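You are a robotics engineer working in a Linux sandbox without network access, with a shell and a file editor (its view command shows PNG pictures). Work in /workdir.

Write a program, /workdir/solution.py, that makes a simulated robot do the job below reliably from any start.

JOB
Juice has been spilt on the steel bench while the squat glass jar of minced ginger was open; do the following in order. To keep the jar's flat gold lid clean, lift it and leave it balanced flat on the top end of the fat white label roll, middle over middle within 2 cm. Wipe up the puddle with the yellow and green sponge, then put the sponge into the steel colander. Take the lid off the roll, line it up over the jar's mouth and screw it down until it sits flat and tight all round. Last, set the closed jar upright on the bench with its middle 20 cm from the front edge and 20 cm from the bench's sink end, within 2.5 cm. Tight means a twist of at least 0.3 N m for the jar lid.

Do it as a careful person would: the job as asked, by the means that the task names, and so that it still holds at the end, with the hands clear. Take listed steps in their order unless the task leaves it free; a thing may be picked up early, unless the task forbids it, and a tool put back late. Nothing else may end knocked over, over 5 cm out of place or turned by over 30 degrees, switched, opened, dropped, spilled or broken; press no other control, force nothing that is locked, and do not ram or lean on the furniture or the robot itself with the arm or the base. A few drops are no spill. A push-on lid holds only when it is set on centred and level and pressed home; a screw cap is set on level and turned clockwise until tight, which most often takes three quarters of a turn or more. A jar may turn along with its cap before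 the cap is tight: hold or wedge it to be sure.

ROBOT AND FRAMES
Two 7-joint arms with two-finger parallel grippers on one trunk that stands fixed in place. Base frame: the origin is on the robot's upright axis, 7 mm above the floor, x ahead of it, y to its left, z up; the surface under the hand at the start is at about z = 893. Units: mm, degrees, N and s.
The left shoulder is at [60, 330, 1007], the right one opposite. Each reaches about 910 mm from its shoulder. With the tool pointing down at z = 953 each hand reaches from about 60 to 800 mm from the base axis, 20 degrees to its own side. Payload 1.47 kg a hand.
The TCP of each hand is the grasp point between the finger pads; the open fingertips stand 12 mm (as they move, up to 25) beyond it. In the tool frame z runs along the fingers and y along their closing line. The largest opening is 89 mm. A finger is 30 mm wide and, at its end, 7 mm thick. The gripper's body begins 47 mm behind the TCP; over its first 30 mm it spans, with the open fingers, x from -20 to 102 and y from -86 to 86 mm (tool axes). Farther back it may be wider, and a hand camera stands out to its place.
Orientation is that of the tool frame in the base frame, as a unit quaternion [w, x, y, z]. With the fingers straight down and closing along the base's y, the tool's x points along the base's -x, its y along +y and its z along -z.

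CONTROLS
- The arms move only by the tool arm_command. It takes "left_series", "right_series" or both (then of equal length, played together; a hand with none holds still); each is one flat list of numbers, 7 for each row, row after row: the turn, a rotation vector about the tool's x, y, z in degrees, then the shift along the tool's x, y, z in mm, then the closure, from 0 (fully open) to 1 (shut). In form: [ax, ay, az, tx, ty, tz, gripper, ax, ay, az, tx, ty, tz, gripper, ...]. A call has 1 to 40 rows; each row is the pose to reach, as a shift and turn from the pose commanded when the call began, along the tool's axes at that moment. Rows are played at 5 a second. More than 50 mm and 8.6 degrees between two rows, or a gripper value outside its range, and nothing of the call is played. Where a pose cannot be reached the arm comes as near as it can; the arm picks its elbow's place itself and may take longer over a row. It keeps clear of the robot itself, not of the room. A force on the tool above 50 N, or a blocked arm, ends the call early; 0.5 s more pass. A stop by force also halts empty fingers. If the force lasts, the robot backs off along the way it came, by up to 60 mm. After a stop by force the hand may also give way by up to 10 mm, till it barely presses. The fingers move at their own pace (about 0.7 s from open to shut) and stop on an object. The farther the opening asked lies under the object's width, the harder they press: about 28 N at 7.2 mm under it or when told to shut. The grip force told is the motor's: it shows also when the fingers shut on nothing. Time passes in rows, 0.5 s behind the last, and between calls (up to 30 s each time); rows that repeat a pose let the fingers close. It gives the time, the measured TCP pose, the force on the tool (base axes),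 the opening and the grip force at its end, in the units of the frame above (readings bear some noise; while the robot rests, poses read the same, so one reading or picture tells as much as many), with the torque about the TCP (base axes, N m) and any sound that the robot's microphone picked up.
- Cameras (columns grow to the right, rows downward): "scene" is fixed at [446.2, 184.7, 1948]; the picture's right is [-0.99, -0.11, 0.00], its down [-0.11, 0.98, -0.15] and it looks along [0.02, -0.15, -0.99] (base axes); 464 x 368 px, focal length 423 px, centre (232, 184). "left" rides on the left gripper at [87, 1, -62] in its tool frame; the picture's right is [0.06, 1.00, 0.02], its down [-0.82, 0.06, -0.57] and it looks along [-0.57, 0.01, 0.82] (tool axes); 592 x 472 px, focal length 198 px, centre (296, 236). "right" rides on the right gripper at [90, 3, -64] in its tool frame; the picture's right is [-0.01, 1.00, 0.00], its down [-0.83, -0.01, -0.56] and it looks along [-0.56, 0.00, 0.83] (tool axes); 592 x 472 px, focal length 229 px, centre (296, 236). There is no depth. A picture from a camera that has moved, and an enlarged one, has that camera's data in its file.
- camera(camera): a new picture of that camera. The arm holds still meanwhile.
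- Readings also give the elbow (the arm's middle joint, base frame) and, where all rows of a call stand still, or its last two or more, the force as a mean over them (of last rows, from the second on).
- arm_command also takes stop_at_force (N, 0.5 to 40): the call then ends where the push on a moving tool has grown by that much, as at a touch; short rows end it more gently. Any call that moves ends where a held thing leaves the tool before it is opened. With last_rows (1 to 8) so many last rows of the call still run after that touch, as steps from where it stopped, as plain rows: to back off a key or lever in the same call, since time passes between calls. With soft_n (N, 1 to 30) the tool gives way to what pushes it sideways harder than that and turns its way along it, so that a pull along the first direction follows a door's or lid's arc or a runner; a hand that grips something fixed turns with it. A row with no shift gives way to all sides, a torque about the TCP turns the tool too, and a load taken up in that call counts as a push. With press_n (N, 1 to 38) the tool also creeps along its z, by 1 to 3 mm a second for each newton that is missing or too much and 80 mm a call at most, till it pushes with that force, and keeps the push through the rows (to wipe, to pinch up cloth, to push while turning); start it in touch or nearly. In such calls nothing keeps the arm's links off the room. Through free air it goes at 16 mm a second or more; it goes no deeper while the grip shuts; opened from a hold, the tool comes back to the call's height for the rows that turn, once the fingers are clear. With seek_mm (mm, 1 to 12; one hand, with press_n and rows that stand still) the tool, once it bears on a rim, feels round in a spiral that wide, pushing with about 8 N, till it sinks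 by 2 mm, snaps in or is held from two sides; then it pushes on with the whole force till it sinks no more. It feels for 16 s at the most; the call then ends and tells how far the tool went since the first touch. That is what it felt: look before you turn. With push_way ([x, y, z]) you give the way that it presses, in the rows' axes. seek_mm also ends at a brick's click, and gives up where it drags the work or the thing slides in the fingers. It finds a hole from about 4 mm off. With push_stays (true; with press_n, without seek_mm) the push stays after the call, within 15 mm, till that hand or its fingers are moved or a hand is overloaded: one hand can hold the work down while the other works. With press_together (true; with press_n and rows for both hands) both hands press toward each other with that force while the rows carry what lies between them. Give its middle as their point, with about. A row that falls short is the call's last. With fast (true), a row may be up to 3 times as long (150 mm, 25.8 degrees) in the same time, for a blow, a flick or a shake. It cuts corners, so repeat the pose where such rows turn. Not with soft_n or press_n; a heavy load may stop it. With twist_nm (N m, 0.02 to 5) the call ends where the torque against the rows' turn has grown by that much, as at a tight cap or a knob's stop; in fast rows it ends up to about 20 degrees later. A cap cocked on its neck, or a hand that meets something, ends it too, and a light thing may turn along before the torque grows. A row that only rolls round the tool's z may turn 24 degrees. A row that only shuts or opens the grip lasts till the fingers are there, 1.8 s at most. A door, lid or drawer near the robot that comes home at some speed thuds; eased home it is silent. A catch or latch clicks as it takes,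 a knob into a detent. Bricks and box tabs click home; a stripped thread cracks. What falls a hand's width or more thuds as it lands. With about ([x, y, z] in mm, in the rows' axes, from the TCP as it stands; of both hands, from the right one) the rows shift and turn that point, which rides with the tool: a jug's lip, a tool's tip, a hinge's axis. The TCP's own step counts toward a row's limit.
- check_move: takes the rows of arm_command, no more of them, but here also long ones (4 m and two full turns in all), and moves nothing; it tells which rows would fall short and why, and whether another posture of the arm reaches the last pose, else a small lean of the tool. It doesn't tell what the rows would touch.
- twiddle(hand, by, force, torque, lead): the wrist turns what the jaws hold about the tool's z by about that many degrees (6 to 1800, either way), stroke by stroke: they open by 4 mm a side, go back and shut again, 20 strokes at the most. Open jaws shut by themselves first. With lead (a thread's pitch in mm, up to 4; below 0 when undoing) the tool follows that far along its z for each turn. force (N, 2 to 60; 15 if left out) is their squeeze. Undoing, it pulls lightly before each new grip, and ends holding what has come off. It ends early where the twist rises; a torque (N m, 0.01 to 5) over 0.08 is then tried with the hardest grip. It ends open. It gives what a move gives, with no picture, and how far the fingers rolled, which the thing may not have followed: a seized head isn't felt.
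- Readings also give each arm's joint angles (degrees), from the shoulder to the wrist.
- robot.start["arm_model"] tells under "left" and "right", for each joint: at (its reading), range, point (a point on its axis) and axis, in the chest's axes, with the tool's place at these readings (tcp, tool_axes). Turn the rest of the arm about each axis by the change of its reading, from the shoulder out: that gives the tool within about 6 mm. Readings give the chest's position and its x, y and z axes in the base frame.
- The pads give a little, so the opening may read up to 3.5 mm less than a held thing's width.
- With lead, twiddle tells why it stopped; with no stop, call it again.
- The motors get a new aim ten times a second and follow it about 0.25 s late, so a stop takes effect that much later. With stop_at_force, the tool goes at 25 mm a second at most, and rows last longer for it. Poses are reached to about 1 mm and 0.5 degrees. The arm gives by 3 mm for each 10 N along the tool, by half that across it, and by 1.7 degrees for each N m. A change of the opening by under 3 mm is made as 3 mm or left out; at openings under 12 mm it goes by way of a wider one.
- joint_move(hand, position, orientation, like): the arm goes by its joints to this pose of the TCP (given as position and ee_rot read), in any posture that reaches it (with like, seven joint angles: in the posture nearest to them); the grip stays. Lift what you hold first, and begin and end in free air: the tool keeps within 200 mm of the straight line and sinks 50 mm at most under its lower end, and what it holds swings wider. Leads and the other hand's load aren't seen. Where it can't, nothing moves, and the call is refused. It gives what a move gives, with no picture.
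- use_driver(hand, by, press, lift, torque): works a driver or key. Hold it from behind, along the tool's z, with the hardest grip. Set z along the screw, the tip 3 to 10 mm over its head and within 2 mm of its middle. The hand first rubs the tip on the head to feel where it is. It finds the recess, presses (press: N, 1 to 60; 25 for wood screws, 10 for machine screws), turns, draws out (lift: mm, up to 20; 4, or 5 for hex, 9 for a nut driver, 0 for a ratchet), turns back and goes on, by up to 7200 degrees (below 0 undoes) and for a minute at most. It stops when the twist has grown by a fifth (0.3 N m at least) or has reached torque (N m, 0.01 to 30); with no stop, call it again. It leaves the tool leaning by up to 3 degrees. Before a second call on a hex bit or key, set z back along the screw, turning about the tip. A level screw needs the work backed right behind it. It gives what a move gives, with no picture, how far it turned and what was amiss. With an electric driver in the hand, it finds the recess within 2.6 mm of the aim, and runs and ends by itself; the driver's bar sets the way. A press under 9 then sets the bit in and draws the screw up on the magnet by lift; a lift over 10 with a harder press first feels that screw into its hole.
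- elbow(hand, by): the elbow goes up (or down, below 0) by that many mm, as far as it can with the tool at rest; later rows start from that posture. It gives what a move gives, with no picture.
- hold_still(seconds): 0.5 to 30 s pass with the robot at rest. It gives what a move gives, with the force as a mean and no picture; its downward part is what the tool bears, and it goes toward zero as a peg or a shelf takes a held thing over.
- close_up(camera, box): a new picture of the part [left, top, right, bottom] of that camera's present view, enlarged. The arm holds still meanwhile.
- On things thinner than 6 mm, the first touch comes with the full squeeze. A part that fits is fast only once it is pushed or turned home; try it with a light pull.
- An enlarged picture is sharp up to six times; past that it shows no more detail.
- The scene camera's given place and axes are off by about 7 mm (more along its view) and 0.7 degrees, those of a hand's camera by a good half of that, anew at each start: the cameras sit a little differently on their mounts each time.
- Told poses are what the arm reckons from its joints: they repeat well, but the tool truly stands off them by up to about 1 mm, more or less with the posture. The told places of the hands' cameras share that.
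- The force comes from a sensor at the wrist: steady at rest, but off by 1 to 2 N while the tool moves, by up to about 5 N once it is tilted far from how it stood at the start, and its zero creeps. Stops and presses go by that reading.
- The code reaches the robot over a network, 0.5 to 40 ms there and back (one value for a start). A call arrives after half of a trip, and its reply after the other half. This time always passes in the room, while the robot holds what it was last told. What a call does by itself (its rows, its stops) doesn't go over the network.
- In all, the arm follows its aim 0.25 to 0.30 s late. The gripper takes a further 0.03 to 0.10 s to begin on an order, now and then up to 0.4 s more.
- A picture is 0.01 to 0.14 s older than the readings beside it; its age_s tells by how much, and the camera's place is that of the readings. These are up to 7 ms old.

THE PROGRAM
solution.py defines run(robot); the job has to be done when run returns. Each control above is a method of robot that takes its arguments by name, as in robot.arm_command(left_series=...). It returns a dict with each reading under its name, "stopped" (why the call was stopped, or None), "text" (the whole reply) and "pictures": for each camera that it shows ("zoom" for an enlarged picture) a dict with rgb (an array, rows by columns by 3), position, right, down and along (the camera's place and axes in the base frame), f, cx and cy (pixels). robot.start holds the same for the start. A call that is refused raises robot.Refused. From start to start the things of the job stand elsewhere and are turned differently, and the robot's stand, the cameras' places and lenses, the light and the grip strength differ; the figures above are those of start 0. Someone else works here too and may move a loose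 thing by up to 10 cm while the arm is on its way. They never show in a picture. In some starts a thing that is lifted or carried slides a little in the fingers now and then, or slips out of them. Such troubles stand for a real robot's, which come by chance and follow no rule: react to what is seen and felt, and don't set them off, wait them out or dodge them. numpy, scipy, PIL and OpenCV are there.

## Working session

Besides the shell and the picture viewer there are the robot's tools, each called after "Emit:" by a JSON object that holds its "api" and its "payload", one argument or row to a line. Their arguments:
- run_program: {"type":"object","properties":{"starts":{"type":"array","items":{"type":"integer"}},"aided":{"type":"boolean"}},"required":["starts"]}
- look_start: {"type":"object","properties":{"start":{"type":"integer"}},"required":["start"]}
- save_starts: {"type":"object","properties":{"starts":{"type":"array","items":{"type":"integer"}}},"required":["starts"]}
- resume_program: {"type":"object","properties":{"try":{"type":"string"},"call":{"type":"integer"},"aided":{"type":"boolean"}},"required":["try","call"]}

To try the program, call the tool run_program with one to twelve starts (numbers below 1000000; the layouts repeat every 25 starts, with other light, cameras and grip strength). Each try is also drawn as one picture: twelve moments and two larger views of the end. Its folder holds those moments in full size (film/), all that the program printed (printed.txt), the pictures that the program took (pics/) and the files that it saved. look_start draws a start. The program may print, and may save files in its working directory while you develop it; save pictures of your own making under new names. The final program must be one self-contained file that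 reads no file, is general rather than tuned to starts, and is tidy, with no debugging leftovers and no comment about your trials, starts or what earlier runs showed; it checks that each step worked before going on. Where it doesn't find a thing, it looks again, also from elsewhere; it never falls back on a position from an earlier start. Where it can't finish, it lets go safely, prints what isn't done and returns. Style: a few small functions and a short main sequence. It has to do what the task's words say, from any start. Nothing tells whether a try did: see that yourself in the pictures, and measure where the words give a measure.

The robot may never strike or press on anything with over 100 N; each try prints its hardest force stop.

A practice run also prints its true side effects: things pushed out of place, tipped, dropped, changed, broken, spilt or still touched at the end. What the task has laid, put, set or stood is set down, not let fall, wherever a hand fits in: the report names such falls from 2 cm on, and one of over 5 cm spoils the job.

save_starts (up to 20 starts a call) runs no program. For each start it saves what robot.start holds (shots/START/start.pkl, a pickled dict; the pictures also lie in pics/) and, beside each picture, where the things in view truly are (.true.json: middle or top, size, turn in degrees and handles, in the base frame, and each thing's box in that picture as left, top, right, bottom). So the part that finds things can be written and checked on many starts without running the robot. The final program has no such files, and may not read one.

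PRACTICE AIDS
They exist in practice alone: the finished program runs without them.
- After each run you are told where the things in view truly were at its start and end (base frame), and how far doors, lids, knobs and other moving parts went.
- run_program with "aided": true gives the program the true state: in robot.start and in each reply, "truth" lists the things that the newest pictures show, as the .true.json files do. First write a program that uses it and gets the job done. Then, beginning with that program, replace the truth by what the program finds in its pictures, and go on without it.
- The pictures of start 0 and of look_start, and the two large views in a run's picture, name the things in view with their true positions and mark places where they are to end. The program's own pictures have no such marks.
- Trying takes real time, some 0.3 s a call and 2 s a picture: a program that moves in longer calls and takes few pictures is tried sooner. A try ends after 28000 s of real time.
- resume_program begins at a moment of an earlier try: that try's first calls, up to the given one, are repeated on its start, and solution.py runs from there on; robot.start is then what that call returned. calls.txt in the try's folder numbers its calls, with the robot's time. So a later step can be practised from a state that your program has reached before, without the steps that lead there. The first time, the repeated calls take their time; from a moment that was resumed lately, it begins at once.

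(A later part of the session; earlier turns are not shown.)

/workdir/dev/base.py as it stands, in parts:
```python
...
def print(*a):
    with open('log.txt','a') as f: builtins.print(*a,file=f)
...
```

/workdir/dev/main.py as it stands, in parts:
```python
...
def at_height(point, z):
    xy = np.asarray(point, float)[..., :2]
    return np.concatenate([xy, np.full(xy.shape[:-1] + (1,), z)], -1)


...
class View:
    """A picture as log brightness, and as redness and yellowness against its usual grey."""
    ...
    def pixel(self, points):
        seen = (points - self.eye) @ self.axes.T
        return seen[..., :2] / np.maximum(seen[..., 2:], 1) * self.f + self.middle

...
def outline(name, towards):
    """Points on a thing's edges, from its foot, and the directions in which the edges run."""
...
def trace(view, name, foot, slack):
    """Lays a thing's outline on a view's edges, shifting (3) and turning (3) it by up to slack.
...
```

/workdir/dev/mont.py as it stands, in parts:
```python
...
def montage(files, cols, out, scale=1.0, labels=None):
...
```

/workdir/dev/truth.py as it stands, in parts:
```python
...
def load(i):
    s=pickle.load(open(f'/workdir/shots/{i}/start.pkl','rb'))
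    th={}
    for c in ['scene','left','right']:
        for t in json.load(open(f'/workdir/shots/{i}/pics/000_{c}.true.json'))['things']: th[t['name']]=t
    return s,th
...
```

```bash
cd /workdir && sed -n 700,1100p dev/main.py; cat dev/wrap.py dev/mk.sh dev/lg.sh
```

```text
        work.set_down(*work.choose([helper], lambda hand: work.resting_poses(hand, foot, yaws)))
        take_sponge(work, hand, [SPONGE_LEAN])
    return hand


def find_puddle(work):
    for forward, lean in ((0, 10), (-60, 20), (100, 0)):
        wet = np.mean([share(work.juice(view), 0, 24) for view in work.overview(forward, lean)], 0)
        wet *= ramp(GRID[..., 0], 800, 500)
        if wet.max() > 0.3:
            return at_height(GRID[np.unravel_index(ndimage.gaussian_filter(wet, 5).argmax(), wet.shape)], 0)
    raise LostSight("can't find the puddle")


def wet_cells(work, hand):
    """The cells round the puddle's place that show juice from either of two sides."""
    wet = False
    for yaw in (25, -15):
        work.travel(hand, pose_for(work.puddle, [70, 0, 200], hand.unwound(work.puddle, yaw * hand.sign), 32))
        wet = wet | ndimage.binary_opening(work.juice(hand.look()) > 0.5)
    return at_height(GRID[wet & (apart(GRID, work.puddle) < 85)], 0)


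def strokes(hand, cells, yaw):
    """Poses that rub the sponge to and fro along the closing line, lane by lane, over all these cells."""
    frame = np.array([heading(yaw), heading(yaw + 90)])
    (near, first), (far, last) = (cells @ frame.T).min(0), (cells @ frame.T).max(0)
    spare, sweep = max(far - near - 50, 0) / 2, max((last - first) / 2, 25)
    lanes = (near + far) / 2 + np.linspace(-spare, spare, int(np.ceil(spare / 25)) + 1)
    return np.array([pose_for(np.array([lane, (first + last) / 2 + end * sweep]) @ frame, hand.load_foot, yaw, hand.level)
                     for lane in lanes for end in (-1, 1, -1, 1, -1)])


def rub(work, hand, cells):
    def cost(poses):
        return work.crowding(hand, poses).max() + hand.overreach(poses).max() + 0.0002 * abs(poses[0, 3] - hand.pose[3])

    poses = min((strokes(hand, cells, yaw) for yaw in hand.yaws(work.puddle)[1:-1]), key=cost)
    work.travel(hand, raised(poses[0], 25))
    require(hand.feel(raised(poses[0], -10)), "the sponge doesn't meet the bench")
    hand.go(*raised(poses, hand.pose[2] - poses[0, 2] - 3), pace=12)
    hand.go(raised(hand.pose, 30), pace=10)


# ------------------------------------------------------------------------------------- the jar

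HOLD_HEIGHT = 38.0                                  # the jar's foot while both hands hold it
HOLD_YAW = 80.0


def holding_pose(work, foot, back=0.0):
    """The left hand, nearly level, round the body of the lifted jar."""
    return pose_for(at_height(foot, HOLD_HEIGHT + 10), [0, 0, 10 + back], work.left.unwound(foot, HOLD_YAW), -80)


def closing_spot(work):
    """A place for the jar where one hand can turn right round above it and the other come from the side."""
    spots, cost = work.free_spots("jar")
    spots, cost = spots[spots[:, 1] < 70], cost[spots[:, 1] < 70]
    for i, foot in enumerate(spots):
        poses = [holding_pose(work, foot, back) for back in (0, 35, 70)]
        poses += [grasp_pose("lid", at_height(foot, SHUT_LID), yaw) for yaw in range(0, 360, 30)]
        cost[i] += 100 * work.crowding(work.left, np.array(poses), ["jar"]).max() + 0.05 * apart(foot, (340, 20))
    return spots[cost.argmin()]


def grip_lid_on_jar(work, foot, yaw):
    hand = work.right
    pose = grasp_pose("lid", foot, yaw)
    hand.ease(raised(pose, 2))
    hand.ease(pose)
    hand.grip(0)
    require(abs(hand.width - KINDS["lid"].width) < 3, "the fingers missed the lid")


def run_lid_down(work):
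    """Spins the lid down its thread, with the jar pressed on the bench, till it drags."""
    hand = work.right
    for _ in range(3):
        yaw = hand.outward(work.places["lid"]) + 335
        foot, _ = work.inspect(hand, "lid", [0, 0, 0, yaw, 0])
        if foot[2] < SHUT_LID + 0.7:
            return
        hand.grip(74)
        grip_lid_on_jar(work, foot, yaw)
        free = hand.torque[2]
        hand.feel(raised(hand.pose, -6), 4)
        hand.play([(0, 0, 0, 0, 0, 3.5)])
        dragged = hand.twist(305, 12, twist_nm=0.3) or abs(hand.torque[2] - free) > 0.11
        hand.grip(74)
        hand.go(raised(hand.pose, 25))
        if dragged:
            return


def lift_jar(work, height):
    """Lifts the closed jar by its lid."""
    hand = work.right
    yaw = hand.unwound(work.places["lid"], HOLD_YAW + 35)
    foot, _ = work.inspect(hand, "lid", [0, 0, 0, yaw, 0])
    hand.grip(74)
    empty = hand.force[2]
    grip_lid_on_jar(work, foot, yaw)
    hand.holds, hand.level = "jar", 0.0
    hand.load_foot = (at_height(foot, 0) - hand.pose[:3]) @ hand.axes * [1, 0, 1]
    hand.go(raised(hand.pose, height), pace=8)
    if empty - hand.force[2] < 1.0:
        hand.holds, hand.load_foot = "lid", hand.load_foot - [0, 0, foot[2]]
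        work.under_lid, work.places["lid"][2] = None, 0
        raise Trouble("the lid's thread hasn't caught")


def wrench(hand):
    """One short stroke on the lid; tells whether it reached the full twist."""
    free = hand.torque[2]
    if hand.twist(28, 3, twist_nm=0.4):
        for _ in range(8):
            hand.twist(1.5, 3)
            if abs(hand.torque[2] - free) > TIGHT:
                return True
    return False


def tighten(work):
    """The left hand holds the lifted jar while the right one turns the lid, till two grips in a row find it tight."""
    left, right = work.hands
    start = right.pose
    foot = start[:3] + right.axes @ right.load_foot
    work.travel(left, raised(holding_pose(work, foot, 90), 80), ["jar", "lid"])
    try:
        left.ease(holding_pose(work, foot, 60))
        left.ease(holding_pose(work, foot))
        left.grip(0)
        require(abs(left.width - KINDS["jar"].width) < 4, "the fingers missed the jar")
        tight = 0
        for _ in range(20):
            tight = tight + 1 if wrench(right) else 0
            right.grip(72)
            right.go(start)
            lid, _, fit = right.measure(right.look(), "lid", at_height(foot, HOLD_HEIGHT + SHUT_LID), (9, 9, 9, 10, 10, 0))
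            require(fit > GOOD_FIT["lid"], "the jar has slipped")
            grip_lid_on_jar(work, lid, start[3])
            if tight == 2:
                return
        raise Trouble("the lid doesn't get tight")
    finally:
        left.grip(89)
        left.go(holding_pose(work, foot, 60), raised(holding_pose(work, foot, 90), 80), pace=20)
        work.park(left)


# ------------------------------------------------------------------------------------- the job

def get_bearings(work):
    work.puddle = find_puddle(work)
    for hand in sorted(work.hands, key=lambda hand: -apart(hand.shoulder, work.places["roll"])):
        calibrate(work, hand)


def rest_lid_on_roll(work):
    hand = next((hand for hand in work.hands if hand.holds), None)
    if not hand:
        seat = at_height(work.places["roll"], POSTS["roll"][0])
        hand, pose = work.choose(work.hands, lambda hand: [grasp_pose("lid", seat, yaw, lean) for yaw in hand.yaws(seat)
                                                           for lean in (0, 10, 20, 30)], ["roll", "lid"])
        take_lid(work, [hand], [pose[4]])
    fit_lid(work, hand, "roll")


def wipe_puddle(work):
    hand = fetch_sponge(work)
    for _ in range(4):
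        cells = wet_cells(work, hand)
        require(work.still_held(hand), "the sponge has slipped out")
        if len(cells) < 5:
            return
        rub(work, hand, cells)
    raise Trouble("juice is left on the bench")


def put_sponge_away(work):
    hand = fetch_sponge(work)
    _, pose = work.choose([hand], lambda hand: work.resting_poses(
        hand, work.places["colander"] + [0, 0, 22], hand.outward(work.places["colander"]) + np.array([165, 180])), ["colander"])
    work.inspect(hand, "colander", pose)
    pose = pose_for(work.places["colander"] + [0, 0, 22], hand.load_foot, *pose[3:])
    hand.go(raised(pose, 90), pace=20)
    hand.ease(raised(pose, 25))
    require(hand.feel(raised(pose, -20), 2.5), "the sponge doesn't meet the colander's floor")
    work.let_go(hand)
    hand.go(hand.within_reach(raised(pose, 130)), pace=20)
    work.put_away.add("sponge")
    del work.places["sponge"]


def find_goal(work):
    hand, views = work.right, []
    work.make_room(hand)
    for post, yaw in (((330, -150, 280), -20), ((400, -180, 260), -145), ((330, -260, 300), -40), ((380, -300, 260), -170)):
        work.travel(hand, np.array([*post, hand.unwound(post, yaw), 0]))
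        views.append(hand.look())
        if len(views) >= 2:
            corner, back, score = find_corner(views)
            if score > 0.5 - 0.05 * len(views):
                work.goal = corner + GOAL[0] * heading(back) + GOAL[1] * heading(back + 90)
                return
    raise Trouble("can't make out the bench's corner")


def bring_jar_near(work):
    foot, spot = work.places["jar"], closing_spot(work)
    hand = next((hand for hand in work.hands if hand.holds), None)
    if not hand:
        if apart(foot, spot) < 20:
            return
        hand, pose = work.choose(work.hands, lambda hand: [grasp_pose("jar", foot, yaw, lean) for yaw in hand.yaws(foot)
                                                           for lean in (0, 20)], ["jar"])
        work.inspect(hand, "jar", pose)
        work.take(hand, "jar", pose, 18)
    work.set_down(*work.choose([hand], lambda hand: work.resting_poses(hand, spot)))


def close_jar(work):
    if work.under_lid != "jar":
        hand = next((hand for hand in work.hands if hand.holds), None) or take_lid(work, work.hands, (0, 10, 20, 30))
        fit_lid(work, hand, "jar")
    if not work.right.holds:
        run_lid_down(work)
        lift_jar(work, HOLD_HEIGHT)
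    tighten(work)


def place_jar(work):
    hand = work.right
    if not hand.holds:
        lift_jar(work, 20)
    _, pose = work.choose([hand], lambda hand: work.resting_poses(hand, work.goal, hand.pose[3] + np.arange(-60, 61, 20)), ["lid"])
    work.set_down(hand, pose, ["lid"])
    work.note("lid", at_height(work.places["jar"], SHUT_LID))
    foot, turn = work.inspect(hand, "lid", pose)
    require(apart(foot, work.goal) < 8, "the jar stands off its place")
    require(np.linalg.norm(turn) < 3 and foot[2] < SHUT_LID + 2, "the lid doesn't sit flat on the jar")


STEPS = [(get_bearings, "finding the things"),
         (rest_lid_on_roll, "resting the lid on the roll"),
         (wipe_puddle, "wiping up the puddle"),
         (put_sponge_away, "putting the sponge into the colander"),
         (find_goal, "finding the jar's place"),
         (bring_jar_near, "bringing the jar between the hands"),
         (close_jar, "screwing the lid on tight"),
         (place_jar, "setting the jar in its place")]


def attempt(work, step):
    """Tries a step till it works. Returns None then, or else what went wrong last."""
    trouble = None
    for _ in range(8):
        try:
            if trouble:
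                work.recover()
            if isinstance(trouble, LostSight) or not any(hand.holds for hand in work.hands):
                work.survey()
            return step(work)
        except (Trouble, work.robot.Refused) as error:
            trouble = error
    return trouble


def run(robot):
    work = Workplace(robot)
    for done, (step, _) in enumerate(STEPS):
        trouble = attempt(work, step)
        if trouble:
            print(f"Stopped, as {trouble}. Not done: " + "; ".join(what for _, what in STEPS[done:]))
            break
    for hand in work.hands:
        work.park(hand)


# ======== development wrapper
import builtins, pickle, traceback, inspect as _insp
np.set_printoptions(precision=1, suppress=True, linewidth=250)
_S = dict(n=0, clock=0, truth={}, bench=0, troubles=[])
def log(*a):
    with open('log.txt', 'a') as f: builtins.print(f"{_S['n']:3d} {_S['clock']:5.0f}", ' '.join(' '.join(str(x) for x in a).split()), file=f)
class Proxy:
    def __init__(s, r): s._r = r; s.start = r.start; s.Refused = r.Refused
    def __getattr__(s, k):
        f = getattr(s._r, k)
        def g(**kw):
            try: r = f(**kw)
            except s.Refused as e: log('REFUSED', e); _S['troubles'].append('REFUSED'); raise
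            _S['n'] += 1; _S['clock'] = r.get('clock', _S['clock']); _S['last'] = r
            if k == 'camera' and r.get('truth'): _S['truth'].update({t['name']: t for t in r['truth']})
            return r
        return g
_N = {'lid': 'jar lid', 'jar': 'ginger jar', 'roll': 'full label roll', 'sponge': 'sponge', 'colander': 'colander'}
def _true(name, foot):
    t = _S['truth'].get(_N[name])
    if not t or 'packing bench' not in _S['truth']: return ''
    z = t['foot_top_z'][0] if 'foot_top_z' in t else t['top_z'] - 31.5
    return f"err {foot - [*t['centre'][:2], z - _S['truth']['packing bench']['top'][2]]} tilt {t.get('tilt')} yaw {t.get('yaw')}"
def _where(): return '/'.join(f.function for f in _insp.stack(0)[2:8][::-1] if f.function not in ('follow', 'attempt', 'run', '_play', 'w', '<module>', 'main', '_run'))[-34:]
_p0 = Hand.play
def _play(s, rows, **o):
    try: return _p0(s, rows, **o)
    finally:
        r = _S.get('last') or {'text': '', 'stopped': None}
        extra = [l[:110] for l in r['text'].split('\n') if l.strip() and not l.strip().startswith(('left', 'right', 'chest', 'clock', 'stopped', 'truth'))]
        log(' ', s.side[0], _where(), s.pose, 'F', s.force, f'Tz {s.torque[2]:.2f} w {s.width}', (r.get('stopped') or '')[:70], extra or '')
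Hand.play = _play
_m0 = Hand.measure
def _measure(s, view, name, foot, slack):
    f, t, fit = _m0(s, view, name, foot, slack); log('SEE', s.side[0], name, f, t, f'{fit:.2f}', _true(name, f)); return f, t, fit
Hand.measure = _measure
_s0 = spot
def spot(views, name, h, odds):
    f, sc = _s0(views, name, h, odds); log('  spot', len(views), name, f, f'{sc:.2f}', _true(name, f)); return f, sc
_t0 = Trouble.__init__
def _ti(s, *a): Exception.__init__(s, *a); log('TROUBLE', *a, _where()); _S['troubles'].append(f"{_S['n']}:{a[0]}")
Trouble.__init__ = _ti
def _wrapf(name, show):
    f = globals()[name]
    def w(*a, **k):
        r = f(*a, **k); log(name.upper(), show(r, *a)); return r
    globals()[name] = w
_wrapf('find_puddle', lambda r, *a: r)
_wrapf('wet_cells', lambda r, *a: (len(r), r.min(0), r.max(0)) if len(r) else 0)
_wrapf('find_corner', lambda r, *a: (r[0], r[1], round(r[2], 2)))
_wrapf('calibrate', lambda r, w, h: (h.camera_error[:3], np.degrees(h.camera_error[3:]), round(h.bench, 1)))
_a0 = attempt
def attempt(work, step):
    log('STEP', step.__name__); return _a0(work, step)
_run = run
def run(robot):
    if robot.start.get('truth'): _S['truth'].update({t['name']: t for t in robot.start['truth']})
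    try: _run(Proxy(robot))
    except Exception: log('CRASH'); builtins.print(traceback.format_exc()[-600:])
    finally: builtins.print('troubles', _S['troubles'][:12])
#!/bin/bash
cd /workdir; cat dev/main.py dev/wrap.py > solution.py; python3 -m py_compile solution.py
#!/bin/bash
# lg.sh START [from to] : summary, or all lines of calls from..to
d=$(ls -d /workdir/runs/*_start$1 | tail -1)
if [ -z "$2" ]; then grep -E "STEP|TROUBLE|CRASH|REFUSED|WET|FIND|CALIB" $d/log.txt | cut -c1-200
else awk -v a=$2 -v b=$3 '$1>=a && $1<=b' $d/log.txt | sed 's/the force on the tool changed by as much as was asked.*/force/; s/stopped in row//; s/\.0\([] ]\)/\1/g; s/\. / /g; s/  */ /g' | cut -c1-${4:-190}; fi
```

```bash
cd /workdir && dev/lg.sh 16 && dev/lg.sh 16 195 290 170 | head -120
```

```text
  0     0 STEP get_bearings
 10     8 FIND_PUDDLE [380. -84. 0.]
 29    37 CALIBRATE (array([-0.3, 2.5, 0.2]), array([-0.2, 0. , -0. ]), np.float64(900.8))
 48    67 CALIBRATE (array([ 4.1, 2.5, -9.4]), array([ 0.1, -0.2, -0. ]), np.float64(900.9))
 48    67 STEP rest_lid_on_roll
 80   110 STEP wipe_puddle
103   143 WET_CELLS (1330, array([ 344., -120., 0.]), array([414., -34., 0.]))
113   172 WET_CELLS 0
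114   172 STEP put_sponge_away
123   192 STEP find_goal
133   210 FIND_CORNER (array([ 230.2, -324.9, 0. ]), np.float64(4.5), np.float32(0.74))
133   210 STEP bring_jar_near
151   245 STEP close_jar
183   287 TROUBLE the lid doesn't lie flat on the jar close_jar/fit_lid/require
327   487 STEP place_jar
334   499 TROUBLE the lid doesn't sit flat on the jar place_jar/require
361   546 TROUBLE the lid doesn't sit flat on the jar place_jar/require
388   593 TROUBLE the lid doesn't sit flat on the jar place_jar/require
415   639 TROUBLE the lid doesn't sit flat on the jar place_jar/require
442   686 TROUBLE the lid doesn't sit flat on the jar place_jar/require
469   733 TROUBLE the lid doesn't sit flat on the jar place_jar/require
496   779 TROUBLE the lid doesn't sit flat on the jar place_jar/require
523   826 TROUBLE the lid doesn't sit flat on the jar place_jar/require
195 303 l down/inspect/make_room/park/travel [269.7 430.9 300.3 75.6 -0.1] F [0.1 0 0 ] Tz 0.01 w 88.9
196 306 r se_jar/run_lid_down/inspect/travel [331 33.1 144.5 388.6 0.1] F [ 0.3 -0.2 0.3] Tz -0.01 w 88.9
198 306 SEE r lid [326.5 29.4 45.2] [ 10.9 -15.7 0 ] 1.08 err [-1.5 -0.6 2.2] tilt 0 yaw -41.0
199 307 r close_jar/run_lid_down/grip [330.9 33.3 144 388.5 0.1] F [ 0.1 -0.1 0.2] Tz -0.01 w 74.2
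200 311 r n_lid_down/grip_lid_on_jar/ease/go [326.5 28.6 70.2 389 -0.1] F [ 0.1 -0.2 0.4] Tz -0.01 w 74.2
201 311 r n_lid_down/grip_lid_on_jar/ease/go [326.7 30.3 69.3 388.6 -0.1] F [ 0.3 -0.1 0.2] Tz -0.01 w 74.2
202 313 r /run_lid_down/grip_lid_on_jar/grip [326.5 30.3 69.2 388.6 -0.1] F [ 0.3 -0.3 0.3] Tz -0.01 w 56.5
203 314 r close_jar/run_lid_down/feel [326.8 30.5 69.2 388.6 -0.1] F [ 0.5 -0.4 0.5] Tz -0.01 w 56.5 4 (right hand): the force on the tool changed by as muc
204 315 r close_jar/run_lid_down [327.1 30.9 69.1 388.6 0.1] F [-0.4 -1.3 5.3] Tz -0.01 w 56.5
205 321 r close_jar/run_lid_down/twist [327.3 30.1 68.6 83.8 0.1] F [ 0.6 -1.2 4.8] Tz 0.03 w 56.5
206 322 r close_jar/run_lid_down/grip [327.2 29.9 68.6 83.7 0.1] F [ 0.3 -0.3 0.1] Tz -0.01 w 73.4
207 323 r close_jar/run_lid_down/go [327 30.4 90.6 83.7 0.1] F [0.1 0.1 0.1] Tz -0.01 w 73.4
208 328 r se_jar/run_lid_down/inspect/travel [330.3 31.3 132.6 236.1 -0.2] F [0.1 0 0.1] Tz -0.01 w 73.4
209 333 r se_jar/run_lid_down/inspect/travel [335.2 33.9 143.9 388.2 -0.4] F [ 0.1 -0.1 0.3] Tz -0.01 w 73.4
211 333 SEE r lid [326.8 31.1 43.6] [ 8 -16.1 0 ] 1.15 err [-1.2 0.1 0.6] tilt 0 yaw 14.0
212 334 r close_jar/run_lid_down/grip [335.1 34 143.9 388.1 -0.4] F [ 0.1 -0.2 0.3] Tz -0.01 w 73.4
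213 338 r n_lid_down/grip_lid_on_jar/ease/go [326.9 31.3 68.5 388.6 0.1] F [-0.1 -0.3 0.1] Tz 0.00 w 73.4
214 339 r n_lid_down/grip_lid_on_jar/ease/go [327.2 31.3 67.3 388.6 0.1] F [ 0.2 -0.1 0.2] Tz 0.00 w 73.4
215 340 r /run_lid_down/grip_lid_on_jar/grip [327.2 31.3 67.4 388.1 0.1] F [ 0.1 -0.4 0.5] Tz 0.01 w 56.9
216 342 r close_jar/run_lid_down/feel [327.2 31.3 67.4 388.2 0.2] F [ 0.4 -0.2 0.4] Tz -0.01 w 56.9 3 (right hand): the force on the tool changed by as muc
217 343 r close_jar/run_lid_down [327.4 31.5 67.4 388.2 0.2] F [-0.7 -1.3 5.3] Tz -0.03 w 56.9
218 348 r close_jar/run_lid_down/twist [327.6 31 67 83.7 0.2] F [-0.2 -1.3 5.4] Tz 0.02 w 56.9
219 350 r close_jar/run_lid_down/grip [327.6 30.9 67 83.5 0 ] F [ 0.2 -0.3 0.2] Tz -0.01 w 73.4
220 351 r close_jar/run_lid_down/go [327.4 30.5 88.4 83.5 0.3] F [0.3 0.1 0 ] Tz -0.01 w 73.4
221 356 r se_jar/run_lid_down/inspect/travel [330.1 32.9 131.6 235.9 -0.1] F [ 0.4 -0.6 0.3] Tz -0.01 w 73.4
222 361 r se_jar/run_lid_down/inspect/travel [334 34.8 144.1 388.4 -0.1] F [ 0.3 -0.2 0.2] Tz -0.01 w 73.4
224 361 SEE r lid [326.6 31.1 43.4] [ 7.8 -14.3 0 ] 1.13 err [-1.4 0.1 0.4] tilt 0 yaw 69.0
225 362 r close_jar/run_lid_down/grip [334.1 34.9 143.9 388.4 -0.1] F [ 0.5 -0.3 0.2] Tz -0.01 w 73.4
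226 365 r n_lid_down/grip_lid_on_jar/ease/go [326.7 31.6 69.4 388.4 0.1] F [ 0.5 -0.2 0.5] Tz -0.01 w 73.4
227 366 r n_lid_down/grip_lid_on_jar/ease/go [326.5 31.6 65.9 388.8 -0.1] F [0.4 0 0.8] Tz 0.00 w 73.4
228 368 r /run_lid_down/grip_lid_on_jar/grip [326.7 30.6 65.7 389 -0.1] F [ 0.4 -0.3 0.6] Tz 0.00 w 56.9
229 369 r close_jar/run_lid_down/feel [326.9 30.6 65.9 389 0.1] F [0.7 0.1 0.9] Tz 0.00 w 56.9 4 (right hand): the force on the tool changed by as muc
230 370 r close_jar/run_lid_down [327 30.9 65.8 388.8 0 ] F [-0.6 -1.3 5.8] Tz -0.04 w 56.9
231 376 r close_jar/run_lid_down/twist [326.8 32.2 65.5 83.8 0.2] F [0.3 0.5 4.7] Tz 0.03 w 56.9
232 377 r close_jar/run_lid_down/grip [326.7 32 65.5 83.8 0.2] F [ 0.3 -0.4 0.3] Tz -0.01 w 74.2
233 378 r close_jar/run_lid_down/go [326.7 30.9 87.8 83.8 -0 ] F [ 0.1 -0.4 0.2] Tz -0.02 w 74.2
234 380 r close_jar/lift_jar/inspect/travel [323 38.6 144.2 114.7 0.3] F [ 0.2 -0.2 0.4] Tz -0.02 w 74.2
236 380 SEE r lid [327.4 31.8 43.9] [15.2 8.6 0 ] 1.17 err [ 0.4 -1.2 1.9] tilt 0 yaw 124.0
237 382 r close_jar/lift_jar/grip [323.1 38.5 144.1 114.7 0.3] F [ 0.3 -0.2 0.3] Tz -0.01 w 74.2
238 385 r r/lift_jar/grip_lid_on_jar/ease/go [327.8 31.4 69 115.3 -0.3] F [ 0.3 -0.4 0.6] Tz 0.00 w 74.2
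239 386 r r/lift_jar/grip_lid_on_jar/ease/go [327.6 32.3 67 114.7 0.3] F [ 0.2 -0.3 0.6] Tz -0.01 w 74.2
240 388 r _jar/lift_jar/grip_lid_on_jar/grip [327.6 32.2 67.1 114.7 0.3] F [ 0.3 -0.3 0.4] Tz -0.01 w 56.9
241 389 r close_jar/lift_jar/go [327.1 31.7 105.4 114.8 0.2] F [ 0.2 -0.4 -1.9] Tz -0.01 w 56.9
242 392 l close_jar/tighten/travel [344.2 127.6 144.4 79.9 -79.7] F [ 0.2 -0.3 0.2] Tz -0.06 w 88.9
243 397 l close_jar/tighten/ease/go [338.2 99.3 60 79.8 -80.2] F [ 0 -0.2 0.2] Tz -0.04 w 88.9
244 400 l close_jar/tighten/ease/go [329.6 41.1 50.4 79.9 -80.3] F [ 0 -0.1 0.1] Tz -0.05 w 88.9
245 402 l close_jar/tighten/grip [328.7 41.3 49.8 80.2 -79.9] F [-0.3 0.2 0.2] Tz -0.13 w 65.5
246 404 r close_jar/tighten/wrench/twist [327 31.8 105 86.8 0.1] F [ 0.1 -0.2 -2.5] Tz 0.05 w 56.9
247 405 r close_jar/tighten/grip [327 31.9 105 86.8 0.1] F [ 0.5 -0.2 0.2] Tz -0.01 w 71.6
248 407 r close_jar/tighten/go [327.7 31.6 105.7 114.8 0.5] F [ 0.3 -0.5 0.2] Tz -0.01 w 71.6
250 407 SEE r lid [327.2 32.8 80.1] [-1.7 0.2 0 ] 1.04 err [ 0.2 -0.2 1.1] tilt 1 yaw 96.0
251 408 r ar/tighten/grip_lid_on_jar/ease/go [327.3 32.7 104.6 114.7 0 ] F [ 0.2 -0.2 0.3] Tz -0.01 w 71.6
252 409 r ar/tighten/grip_lid_on_jar/ease/go [327 32.5 103.7 114.7 0 ] F [ 0.3 -0.3 0.4] Tz -0.01 w 71.6
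253 410 r e_jar/tighten/grip_lid_on_jar/grip [326.9 32.4 103.8 114.7 0 ] F [ 0 -0.5 0.6] Tz -0.02 w 56.5
254 413 r close_jar/tighten/wrench/twist [326.9 32.5 103.5 86.8 -0.1] F [ 0.4 -0.6 0.3] Tz 0.04 w 56.5
255 414 r close_jar/tighten/grip [326.9 32.5 103.6 86.8 -0.1] F [ 0.5 -0.4 0.2] Tz -0.01 w 71.6
256 416 r close_jar/tighten/go [327.2 31.7 104.9 115.2 0.2] F [ 0.4 -0.1 0.3] Tz -0.01 w 71.6
258 416 SEE r lid [326.9 33.5 79.4] [-1.4 0.9 0 ] 1.08 err [-0.1 0.5 1.4] tilt 2 yaw 68.0
259 417 r ar/tighten/grip_lid_on_jar/ease/go [327.3 34.3 105 114.7 0.2] F [ 0.3 -0.5 0.4] Tz -0.01 w 71.6
260 417 r ar/tighten/grip_lid_on_jar/ease/go [326.4 33.3 102.4 114.7 -0.4] F [ 0.3 -0.4 0.2] Tz -0.01 w 71.6
261 419 r e_jar/tighten/grip_lid_on_jar/grip [326.7 33.2 102.5 114.7 -0.4] F [ 0.7 -0.4 0.6] Tz 0.00 w 56.5
262 422 r close_jar/tighten/wrench/twist [327 33.3 101.9 86.6 -0.2] F [1.5 0.9 0.4] Tz 0.06 w 56.5
263 423 r close_jar/tighten/grip [326.7 33 102.8 86.6 0.1] F [ 0.2 -0.3 0.4] Tz -0.01 w 72.4
264 424 r close_jar/tighten/go [326.6 32 105.6 114.7 0.1] F [ 0.3 -0.4 0.3] Tz -0.01 w 72.4
266 424 SEE r lid [327.5 33.2 79.5] [-1.8 0.5 0 ] 1.05 err [0.5 0.2 1.5] tilt 2 yaw 41.0
267 425 r ar/tighten/grip_lid_on_jar/ease/go [327.5 33.3 104.4 114.7 0 ] F [ 0.4 -0.5 0.1] Tz -0.01 w 72.4
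268 426 r ar/tighten/grip_lid_on_jar/ease/go [327.6 33.3 102.3 114.7 0 ] F [ 0.3 -0.5 0.2] Tz 0.00 w 72.4
269 428 r e_jar/tighten/grip_lid_on_jar/grip [327.1 33 102.5 114.7 0.1] F [-0.3 -0.8 0.7] Tz -0.01 w 56.5
270 430 r close_jar/tighten/wrench/twist [327.2 33.1 102.3 87.1 0.1] F [ 0.1 -0.6 0.3] Tz 0.04 w 56.5
271 431 r close_jar/tighten/grip [327.4 33 102.4 86.7 -0.2] F [ 0.7 -0.6 0.3] Tz -0.02 w 72.4
272 433 r close_jar/tighten/go [327.1 31.8 106 115 0.2] F [ 0.4 -1 0.3] Tz -0.01 w 72.4
274 433 SEE r lid [327.5 33 79 ] [-2.1 0.4 0 ] 1.07 err [0.5 0 1 ] tilt 2 yaw 13.0
275 434 r ar/tighten/grip_lid_on_jar/ease/go [327.6 33.3 103.3 114.4 0.1] F [ 0.3 -0.5 0.4] Tz 0.00 w 72.4
276 435 r ar/tighten/grip_lid_on_jar/ease/go [327.7 32.3 103.3 115 0.1] F [ 0.5 -0.4 0.3] Tz -0.01 w 72.4
277 436 r e_jar/tighten/grip_lid_on_jar/grip [327.6 32.3 103.4 114.9 0.2] F [ 0.1 -0.7 0.6] Tz -0.01 w 56.2
278 439 r close_jar/tighten/wrench/twist [327.3 32.4 103.2 87.2 -0.1] F [-0.1 -0.6 0.9] Tz 0.04 w 56.2
279 440 r close_jar/tighten/grip [327.3 32.4 103.2 86.8 -0.1] F [ 0.4 -0.3 0.2] Tz -0.01 w 72.0
280 441 r close_jar/tighten/go [327.2 32.6 105.2 115 0.1] F [ 0.5 -0.5 0.1] Tz -0.01 w 72.0
282 441 SEE r lid [327.6 32.7 79.3] [-3.1 0.5 0 ] 1.06 err [ 0.6 -0.3 2.3] tilt 2 yaw -14.0
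283 442 r ar/tighten/grip_lid_on_jar/ease/go [328 32.9 103.9 114.9 0.1] F [ 0.3 -0.3 0.2] Tz -0.01 w 72.0
284 443 r ar/tighten/grip_lid_on_jar/ease/go [327.1 32.2 103 114.3 0.1] F [ 0.4 -0.3 0.2] Tz 0.00 w 72.0
285 445 r e_jar/tighten/grip_lid_on_jar/grip [327.5 32.4 103.3 114.4 0.1] F [ 1.1 -0.2 0.6] Tz 0.00 w 56.5
286 448 r close_jar/tighten/wrench/twist [327.5 32 102.8 92.9 0.1] F [ 0.1 -0.4 0.3] Tz -0.06 w 56.5 9 (right hand): the torque grew by the amount asked; th
287 449 r close_jar/tighten/wrench/twist [327.2 32.2 102.8 92.3 0.1] F [-0.5 -0.5 0.2] Tz 0.14 w 56.5
288 450 r close_jar/tighten/wrench/twist [326.8 32.2 102.8 91 0.1] F [-0.4 -0.8 0.2] Tz 0.43 w 56.5
289 450 r close_jar/tighten/wrench/twist [326.8 32.2 102.8 89.7 0.1] F [ 0 -0.8 0.5] Tz 0.46 w 56.5
290 451 r close_jar/tighten/wrench/twist [326.7 32.3 102.8 88.4 0 ] F [ 0 -0.8 0.3] Tz 0.48 w 56.5
```

```bash
cd /workdir && ls runs/018_start16 runs/018_start16/pics | head -60; head -20 runs/018_start16/calls.txt; cat runs/018_start16/pics/$(ls runs/018_start16/pics | grep zoom | grep json | head -1); cat dev/geo.py dev/mont.py
```

```text
runs/018_start16:
calls.txt
film
film.png
log.txt
pics
printed.txt
solution.py

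runs/018_start16/pics:
000_left.json
000_left.png
000_right.json
000_right.png
000_scene.json
000_scene.png
002_right.json
002_right.png
004_left.json
004_left.png
005_scene.json
005_scene.png
007_right.json
007_right.png
009_left.json
009_left.png
010_scene.json
010_scene.png
014_left.json
014_left.png
015_zoom.json
015_zoom.png
021_left.json
021_left.png
022_zoom.json
022_zoom.png
025_left.json
025_left.png
026_zoom.json
026_zoom.png
028_left.json
028_left.png
029_zoom.json
029_zoom.png
032_left.json
032_left.png
033_zoom.json
033_zoom.png
037_right.json
037_right.png
038_zoom.json
038_zoom.png
044_right.json
044_right.png
045_zoom.json
045_zoom.png
048_right.json
048_right.png
049_zoom.json
049_zoom.png
1 1.8 s arm_command
2 1.9 s camera
3 3.7 s arm_command
4 3.8 s camera
5 3.8 s camera
6 6.0 s arm_command
7 6.0 s camera
8 7.5 s arm_command
9 7.5 s camera
10 7.6 s camera
11 11.6 s arm_command
12 14.2 s arm_command
13 14.2 s camera
14 14.3 s close_up
15 15.9 s arm_command
16 18.2 s arm_command
17 22.2 s arm_command
18 24.5 s arm_command
19 24.5 s camera
20 24.6 s close_up
{"position": [282.0, 16.3, 1061.0], "right": [-0.0476, 0.9985, 0.0288], "down": [0.8661, 0.0269, 0.4993], "along": [0.4978, 0.0486, -0.866], "f": 683.0, "cx": 332.8, "cy": 288.8, "age_s": 0.033}import numpy as np, cv2, json
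def cam_axes(c): return np.array([c['right'],c['down'],c['along']],float)
def project(c,P):
    d=(np.asarray(P,float)-c['position'])@cam_axes(c).T
    return d[...,:2]/d[...,2:]*c['f']+[c['cx'],c['cy']]
def back(c,uv,z):
    uv=np.asarray(uv,float); d=np.concatenate([(uv-[c['cx'],c['cy']])/c['f'],np.ones(uv.shape[:-1]+(1,))],-1)@cam_axes(c)
    return c['position']+d*((z-c['position'][2])/d[...,2:])
def loadpic(stem):
    c=json.load(open(stem+'.json')); c={k:(np.array(v) if isinstance(v,list) else v) for k,v in c.items()}
    c['rgb']=cv2.imread(stem+'.png')[...,::-1].copy(); return c
def top(c,z,x0,x1,y0,y1,s=1.0):
    X,Y=np.meshgrid(np.arange(x0,x1,s),np.arange(y0,y1,s),indexing='ij')
    uv=project(c,np.stack([X,Y,X*0+z],-1)).astype(np.float32)-0.5
    return cv2.remap(c['rgb'],uv[...,0],uv[...,1],cv2.INTER_CUBIC)
import cv2, numpy as np, sys
def montage(files, cols, out, scale=1.0, labels=None):
    ims=[]
    for i,f in enumerate(files):
        im=cv2.imread(f) if isinstance(f,str) else f
        if scale!=1: im=cv2.resize(im,None,fx=scale,fy=scale,interpolation=cv2.INTER_CUBIC if scale>1 else cv2.INTER_AREA)
        im=im.copy()
        if labels: cv2.putText(im,str(labels[i]),(4,16),0,0.55,(0,255,255),2)
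        ims.append(im)
    h=max(i.shape[0] for i in ims); w=max(i.shape[1] for i in ims)
    rows=(len(ims)+cols-1)//cols
    M=np.zeros((rows*h,cols*w,3),np.uint8)
    for i,im in enumerate(ims):
        M[(i//cols)*h:(i//cols)*h+im.shape[0],(i%cols)*w:(i%cols)*w+im.shape[1]]=im
    cv2.imwrite(out,M)
```

```bash
cd /workdir && sed -n '196,199p' runs/018_start16/calls.txt; dev/lg.sh 16 85 123 150; grep -h -i -E "left the|leaves|slip" runs/016_start5/*.txt runs/016_start17/*.txt | head -3 | cut -c1-300; df -h /workdir | tail -1; du -sh runs
```

```text
196 305.7 s arm_command
197 305.7 s camera
198 305.8 s close_up
199 307.0 s arm_command
 85 118 spot 3 lid [772 -82 53.7] 0.33 err [ 0 -5 -0.3] tilt 0 yaw -60.0
 85 118 spot 3 jar [338 212 0.] 0.88 err [-11 14 0.] tilt 0 yaw 24.0
 85 118 spot 3 sponge [522 6 0.] 0.94 err [ 1 0 -0.5] tilt None yaw None
 85 118 spot 3 colander [676 308 0.] 0.56 err [4 1 0.] tilt 0 yaw -104.0
 86 122 r onge/inspect/make_room/park/travel [ 269 -429.1 300.1 284.3 -0.1] F [0.2 0.4 0.6] Tz 0.00 w 70.6
 87 125 l _sponge/take_sponge/inspect/travel [513.9 -4.3 117.5 13.9 9.8] F [-0.2 0.1 0.1] Tz -0.02 w 88.9
 89 125 SEE l sponge [512.3 4.2 13 ] [ 0 0 32.1] 0.85 err [-8.7 -1.8 12.5] tilt None yaw None
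 90 128 l _sponge/take_sponge/inspect/travel [554 28.2 110.3 32.4 -19.8] F [0.1 0.1 0.3] Tz 0.00 w 88.9
 92 128 SEE l sponge [515.2 7.4 -3.4] [ 0 0 31.4] 0.47 err [-5.8 1.4 -3.9] tilt None yaw None
 92 128 spot 1 sponge [524 8 0.] 1.01 err [ 3 2 -0.5] tilt None yaw None
 93 128 SEE l sponge [519.5 5.4 14.8] [ 0 0 31.9] 0.72 err [-1.5 -0.6 14.3] tilt None yaw None
 94 129 l fetch_sponge/take_sponge/take/grip [553.8 28.1 110.1 32.4 -19.8] F [0.1 0.2 0.3] Tz -0.01 w 88.9
 95 132 l ch_sponge/take_sponge/take/ease/go [521.9 6.7 75.6 31.8 -20.3] F [ 0.1 -0.1 0.2] Tz -0.02 w 88.9
 96 134 l ch_sponge/take_sponge/take/ease/go [522.8 6.9 36.6 32.3 -20 ] F [0.1 0.2 0.4] Tz -0.01 w 88.9
 97 136 l fetch_sponge/take_sponge/take/grip [523.8 6.8 39.4 32.4 -19.7] F [0.1 0.4 5.8] Tz -0.02 w 39.2
 99 138 l e/fetch_sponge/take_sponge/take/go [522 7.2 58.1 31.8 -20 ] F [-0.1 0.1 0 ] Tz 0.00 w 38.5
100 141 l wipe_puddle/wet_cells/travel [ 338 -104.3 208.2 24.8 31.6] F [-0.3 -0.1 -0.4] Tz -0.02 w 38.5
102 143 l wipe_puddle/wet_cells/travel [335 -71.6 206.3 -14.7 32.1] F [-0.1 -0.2 -0.1] Tz 0.02 w 38.5
103 143 WET_CELLS (1330, array([ 344., -120., 0.]), array([414., -34., 0.]))
105 146 l wipe_puddle/rub/travel [ 363.3 -118 63.8 -7.4 -20.1] F [-0.4 -0.2 0.6] Tz -0.03 w 38.5
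106 150 l wipe_puddle/rub/feel [ 363.9 -117.9 44.5 -7.4 -20 ] F [0.3 0.1 2.3] Tz -0.02 w 38.9 17 (left hand): the force on the tool changed by as muc
107 158 l wipe_puddle/rub/go [ 370.4 -119.4 42.4 -7 -20.1] F [-1.2 1 3.4] Tz -0.02 w 38.9
108 165 l wipe_puddle/rub/go [ 389.8 -119.8 41.3 -7.1 -19.8] F [0.1 2.3 4 ] Tz -0.02 w 39.2
109 167 l wipe_puddle/rub/go [ 389.5 -120.8 69.1 -7.1 -19.9] F [-0.1 0.1 -0.2] Tz -0.03 w 38.5
110 170 l wipe_puddle/wet_cells/travel [ 337.7 -103.9 207.8 24.5 32 ] F [-0.2 -0.2 -0.4] Tz -0.02 w 38.5
112 172 l wipe_puddle/wet_cells/travel [334.5 -72.1 206 -14.7 32.3] F [-0.2 -0.3 -0.2] Tz 0.02 w 38.5
113 172 WET_CELLS 0
114 172 STEP put_sponge_away
115 179 l put_sponge_away/inspect/travel [628.2 318.9 230.6 162.5 -19.9] F [-0.1 -0.2 0 ] Tz 0.02 w 38.5
117 179 SEE l colander [672 306.9 3.1] [0 0 0.] 0.96 err [ 0 -0.1 3.1] tilt 0 yaw -104.0
118 181 l put_sponge_away/go [669.7 307.2 151.6 162.4 -19.8] F [ 0 -0.2 0 ] Tz 0.01 w 38.5
119 184 l put_sponge_away/ease/go [668.3 308.1 86.5 163 -20.2] F [ 0 -0.3 -0.1] Tz 0.02 w 38.5
120 188 l put_sponge_away/feel [668.9 307.6 67.4 162.9 -19.9] F [-0.4 -0.1 1.6] Tz 0.01 w 38.9 16 (left hand): the force on the tool changed by as muc
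121 189 l put_sponge_away/let_go/grip [668.5 307.6 66.9 162.9 -19.9] F [ 0.1 -0.2 0.2] Tz 0.00 w 73.4
122 190 l put_sponge_away/let_go/go [668.4 307.2 113.4 162.9 -19.9] F [-0.1 -0.2 -0.4] Tz 0.01 w 73.4
123 192 l put_sponge_away/go [668.8 308 190.8 162.4 -20.1] F [ 0.5 -0.3 0.1] Tz 0.01 w 73.4
123 192 STEP find_goal
/dev/vda        252G  2.3G   79G   3% /
763M	runs
```

```bash
cd /workdir && cat dev/t3.py | head -50; python3 -c "
import pickle
d=pickle.load(open('runs/016_start5/data.pkl','rb'))
print(type(d), len(d))
for e in d[:30]:
    print({k:(v if isinstance(v,(str,int,float)) else type(v).__name__) for k,v in e.items()} if isinstance(e,dict) else [type(x) for x in e])
" | cut -c1-200; grep -h -i -o -E "row [0-9]+ .{0,140}" runs/016_start5/*.txt runs/016_start17/*.txt | sort | uniq | grep -v force | head
```

```text
from t2 import *
DD=[pickle.load(open(f,'rb')) for f in FILES]
def fit(d,slack,cal=None,foot=None):
    tag=d['tag']; s=d['zoom'] or d['wide']; v=View(s); t=d['truth'][N[tag]]
    if foot is None: foot=at_height(t['centre'],t['foot_top_z'][0])
    if cal is not None:
        v.eye=v.eye+d['axes']@cal[:3]; v.axes=Rotation.from_rotvec(d['axes']@cal[3:6]).apply(v.axes)
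    pts,runs=outline(RINGS['lid' if tag=='held' else tag],tow(v,foot))
    return (v,foot,*trace(v,pts,runs,foot,slack))
def calib(D,use,scale=False):
    Ls=[d for d in D if d['tag']=='lid']; zb=Ls[0]['touch']-24.1-LID_H
    A=[];b=[]
    for i in use:
        d=Ls[i]; v,foot,p,_,sc=fit(d,[14,14,14,0,0,0]); R=d['axes']
        A.append(np.hstack([R,np.cross(R.T,p-v.eye).T,-np.eye(3)[:,:2],(p-v.eye)[:,None]])); b.append([0,0,zb]-p)
    A=np.vstack(A); b=np.hstack(b); P=np.diag([.3/5]*3+[.3/.007]*3+[0,0,1 if scale else 1e5])
    x=np.linalg.lstsq(np.vstack([A,P]),np.r_[b,np.zeros(9)],rcond=None)[0]
    return x,abs(A@x-b).max(),zb,foot
if __name__=='__main__':
  for f,D in zip(FILES,DD):
    xs,rs,_,_=calib(D,[0,1,2,3,4],True)
    x,res,zb,foot=calib(D,[0,1,2,3])
    o=f"{f.split('start')[1][:2]} t{x[:3].round(1)} r{np.degrees(x[3:6])} res {res:.2f} s {xs[8]*100:.2f} {rs:.2f} lid{(x[6:8]-foot[:2]).round(1)} zb {zb-foot[2]:.1f}"
    for d in D:
        if d['tag']=='roll':
            v,foot,p,_,sc=fit(d,[8,8,8,0,0,0],x); foot[2]=zb; o+=f" roll{(p-foot).round(1)}"
    d=[d for d in D if d['tag']=='held'][0]; v,foot,p,rv,sc=fit(d,[8,8,8,10,10,0],x); o+=f" held{(d['axes'].T@(p-d['pose'][:3])).round(1)} z{p[2]-zb:.1f} {rv[:2].round(1)} {sc:.2f}"
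    print(' '.join(o.split()))
<class 'list'> 17
{'tag': 'corner0', 'side': 'right', 'pose': 'ndarray', 'axes': 'ndarray', 'wide': 'dict', 'zoom': 'NoneType', 'truth': 'dict', 'zb': 892.0, 'width': 88.8}
{'tag': 'corner1', 'side': 'right', 'pose': 'ndarray', 'axes': 'ndarray', 'wide': 'dict', 'zoom': 'NoneType', 'truth': 'dict', 'zb': 892.0, 'width': 88.8}
{'tag': 'corner2', 'side': 'right', 'pose': 'ndarray', 'axes': 'ndarray', 'wide': 'dict', 'zoom': 'NoneType', 'truth': 'dict', 'zb': 892.0, 'width': 88.8}
{'tag': 'sponge', 'side': 'right', 'pose': 'ndarray', 'axes': 'ndarray', 'wide': 'dict', 'zoom': 'dict', 'truth': 'dict', 'zb': 892.0, 'width': 88.8}
{'tag': 'colander', 'side': 'left', 'pose': 'ndarray', 'axes': 'ndarray', 'wide': 'dict', 'zoom': 'NoneType', 'truth': 'dict', 'zb': 892.0, 'width': 88.8}
{'tag': 'jar', 'side': 'left', 'pose': 'ndarray', 'axes': 'ndarray', 'wide': 'dict', 'zoom': 'dict', 'truth': 'dict', 'zb': 892.0, 'width': 88.8}
{'tag': 'jar', 'side': 'left', 'pose': 'ndarray', 'axes': 'ndarray', 'wide': 'dict', 'zoom': 'dict', 'truth': 'dict', 'zb': 892.0, 'width': 88.8}
{'tag': 'lid', 'side': 'left', 'pose': 'ndarray', 'axes': 'ndarray', 'wide': 'dict', 'zoom': 'dict', 'truth': 'dict', 'zb': 892.0, 'width': 88.8, 'touch': np.float64(926.7)}
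{'tag': 'lid', 'side': 'left', 'pose': 'ndarray', 'axes': 'ndarray', 'wide': 'dict', 'zoom': 'dict', 'truth': 'dict', 'zb': 892.0, 'width': 88.8}
{'tag': 'lid', 'side': 'left', 'pose': 'ndarray', 'axes': 'ndarray', 'wide': 'dict', 'zoom': 'dict', 'truth': 'dict', 'zb': 892.0, 'width': 88.8}
{'tag': 'lid', 'side': 'left', 'pose': 'ndarray', 'axes': 'ndarray', 'wide': 'dict', 'zoom': 'dict', 'truth': 'dict', 'zb': 892.0, 'width': 88.8}
{'tag': 'lid', 'side': 'left', 'pose': 'ndarray', 'axes': 'ndarray', 'wide': 'dict', 'zoom': 'dict', 'truth': 'dict', 'zb': 892.0, 'width': 88.8}
{'tag': 'held', 'side': 'left', 'pose': 'ndarray', 'axes': 'ndarray', 'wide': 'dict', 'zoom': 'dict', 'truth': 'dict', 'zb': 892.0, 'width': 56.4}
{'tag': 'roll', 'side': 'left', 'pose': 'ndarray', 'axes': 'ndarray', 'wide': 'dict', 'zoom': 'dict', 'truth': 'dict', 'zb': 892.0, 'width': 0.0}
{'tag': 'held', 'side': 'left', 'pose': 'ndarray', 'axes': 'ndarray', 'wide': 'dict', 'zoom': 'dict', 'truth': 'dict', 'zb': 892.0, 'width': 0.0}
{'tag': 'roll', 'side': 'left', 'pose': 'ndarray', 'axes': 'ndarray', 'wide': 'dict', 'zoom': 'dict', 'truth': 'dict', 'zb': 892.0, 'width': 0.0}
{'tag': 'held', 'side': 'left', 'pose': 'ndarray', 'axes': 'ndarray', 'wide': 'dict', 'zoom': 'dict', 'truth': 'dict', 'zb': 892.0, 'width': 0.0}
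```

```bash
cd /workdir && cat > dev/s1.py <<'E'
import sys,pickle,glob; sys.path.insert(0,'dev')
from main import *
from mont import montage
np.set_printoptions(precision=1,suppress=True)
ims=[]
for f in sorted(glob.glob('runs/01[56]_start*/data.pkl')):
    for d in pickle.load(open(f,'rb')):
        if d['tag']=='sponge':
            t=d['truth']['sponge']; zb=d['truth']['packing bench']['top'][2]
            v=View(d['zoom'],[0,0,-zb]); foot=at_height(t['centre'],0)
            p,turn,fit=trace(v,'sponge',foot,(25,25,8,0,0,100))
            p2,turn2,fit2=trace(v,'sponge',foot,(25,25,0,0,0,100))
            print(f[5:17],p-foot,turn[2].round(1),round(fit,2),'|',p2-foot,turn2[2].round(1),round(fit2,2))
            im=d['zoom']['rgb'][...,::-1].copy()
            pts,_=outline('sponge',0); uv=v.pixel(Rotation.from_rotvec(turn2,degrees=True).apply(pts)+p2)
            for u in uv[::3]: cv2.circle(im,(int(u[0]),int(u[1])),2,(0,0,255),-1)
            ims.append(im)
print(t)
montage(ims[:12],4,'view/sp1.png',0.55)
E
python3 dev/s1.py
```

```text
015_start16/ [-5.7  0.1  6.5] 32.0 0.9 | [-2.8 -0.6  0. ] 31.9 0.61
015_start3/d [-9.5 -1.5 12.2] 51.6 0.75 | [-5.  -6.8  0. ] 51.6 0.52
016_start0/d [-2.7 -0.7 -7.6] -10.5 0.67 | [ 5.4 -0.9  0. ] -10.2 0.67
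016_start1/d [ 8.8 -9.9 -3.8] -12.5 0.75 | [0.5 0.9 0. ] -12.4 0.64
016_start10/ [0.1 2.5 8.2] 82.7 0.79 | [2.6 0.6 0. ] -96.9 0.66
016_start11/ [0.6 0.6 6.2] -61.6 0.78 | [-7.3  2.7  0. ] -61.7 0.69Traceback (most recent call last):
  File "/workdir/dev/s1.py", line 9, in <module>
    t=d['truth']['sponge']; zb=d['truth']['packing bench']['top'][2]
                               ~~~~~~~~~~^^^^^^^^^^^^^^^^^
KeyError: 'packing bench'
```

View /workdir/view/sp1.png

```text
The path /workdir/view/sp1.png does not exist. Please provide a valid path.
```

```bash
cd /workdir && sed -i "s/zb=d\['truth'\]\['packing bench'\]\['top'\]\[2\]/zb=t['top_z']-32/" dev/s1.py && python3 dev/s1.py | tail -9
```

```text
016_start17/ [ 6.2 -6.7 -4.1] -45.8 0.75 | [-3.1  2.5  0. ] -45.9 0.67
016_start2/d [-8.6 -5.2  7.2] 83.2 0.51 | [-6.7 -7.2  0. ] 83.5 0.49
016_start22/ [  4.1 -16.6  -3.2] -61.2 0.68 | [-3.  -3.6  0. ] -61.3 0.66
016_start24/ [ 4.9  3.4 -8.1] 94.7 0.66 | [0.8 4.4 0. ] -84.2 0.6
016_start34/ [14.  -1.  -6.5] -13.8 0.72 | [-0.3  2.8  0. ] -13.7 0.66
016_start5/d [-0.9 -0.7 -7.8] -46.0 0.69 | [ 7.5 -1.2  0. ] -46.1 0.73
016_start7/d [-8.   5.4 10.8] 43.4 0.86 | [-3.4  2.4  0. ] 44.0 0.61
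016_start9/d [-4.9  4.5  9.5] -14.8 0.78 | [-1.   2.6  0. ] -14.8 0.69
{'name': 'sponge', 'centre': [287.0, -263.0, 925.0], 'corners': [[337.0, -245.0, 912.0], [251.0, -223.0, 938.0], [236.0, -281.0, 912.0], [323.0, -303.0, 912.0]], 'top_z': 940.0}
```

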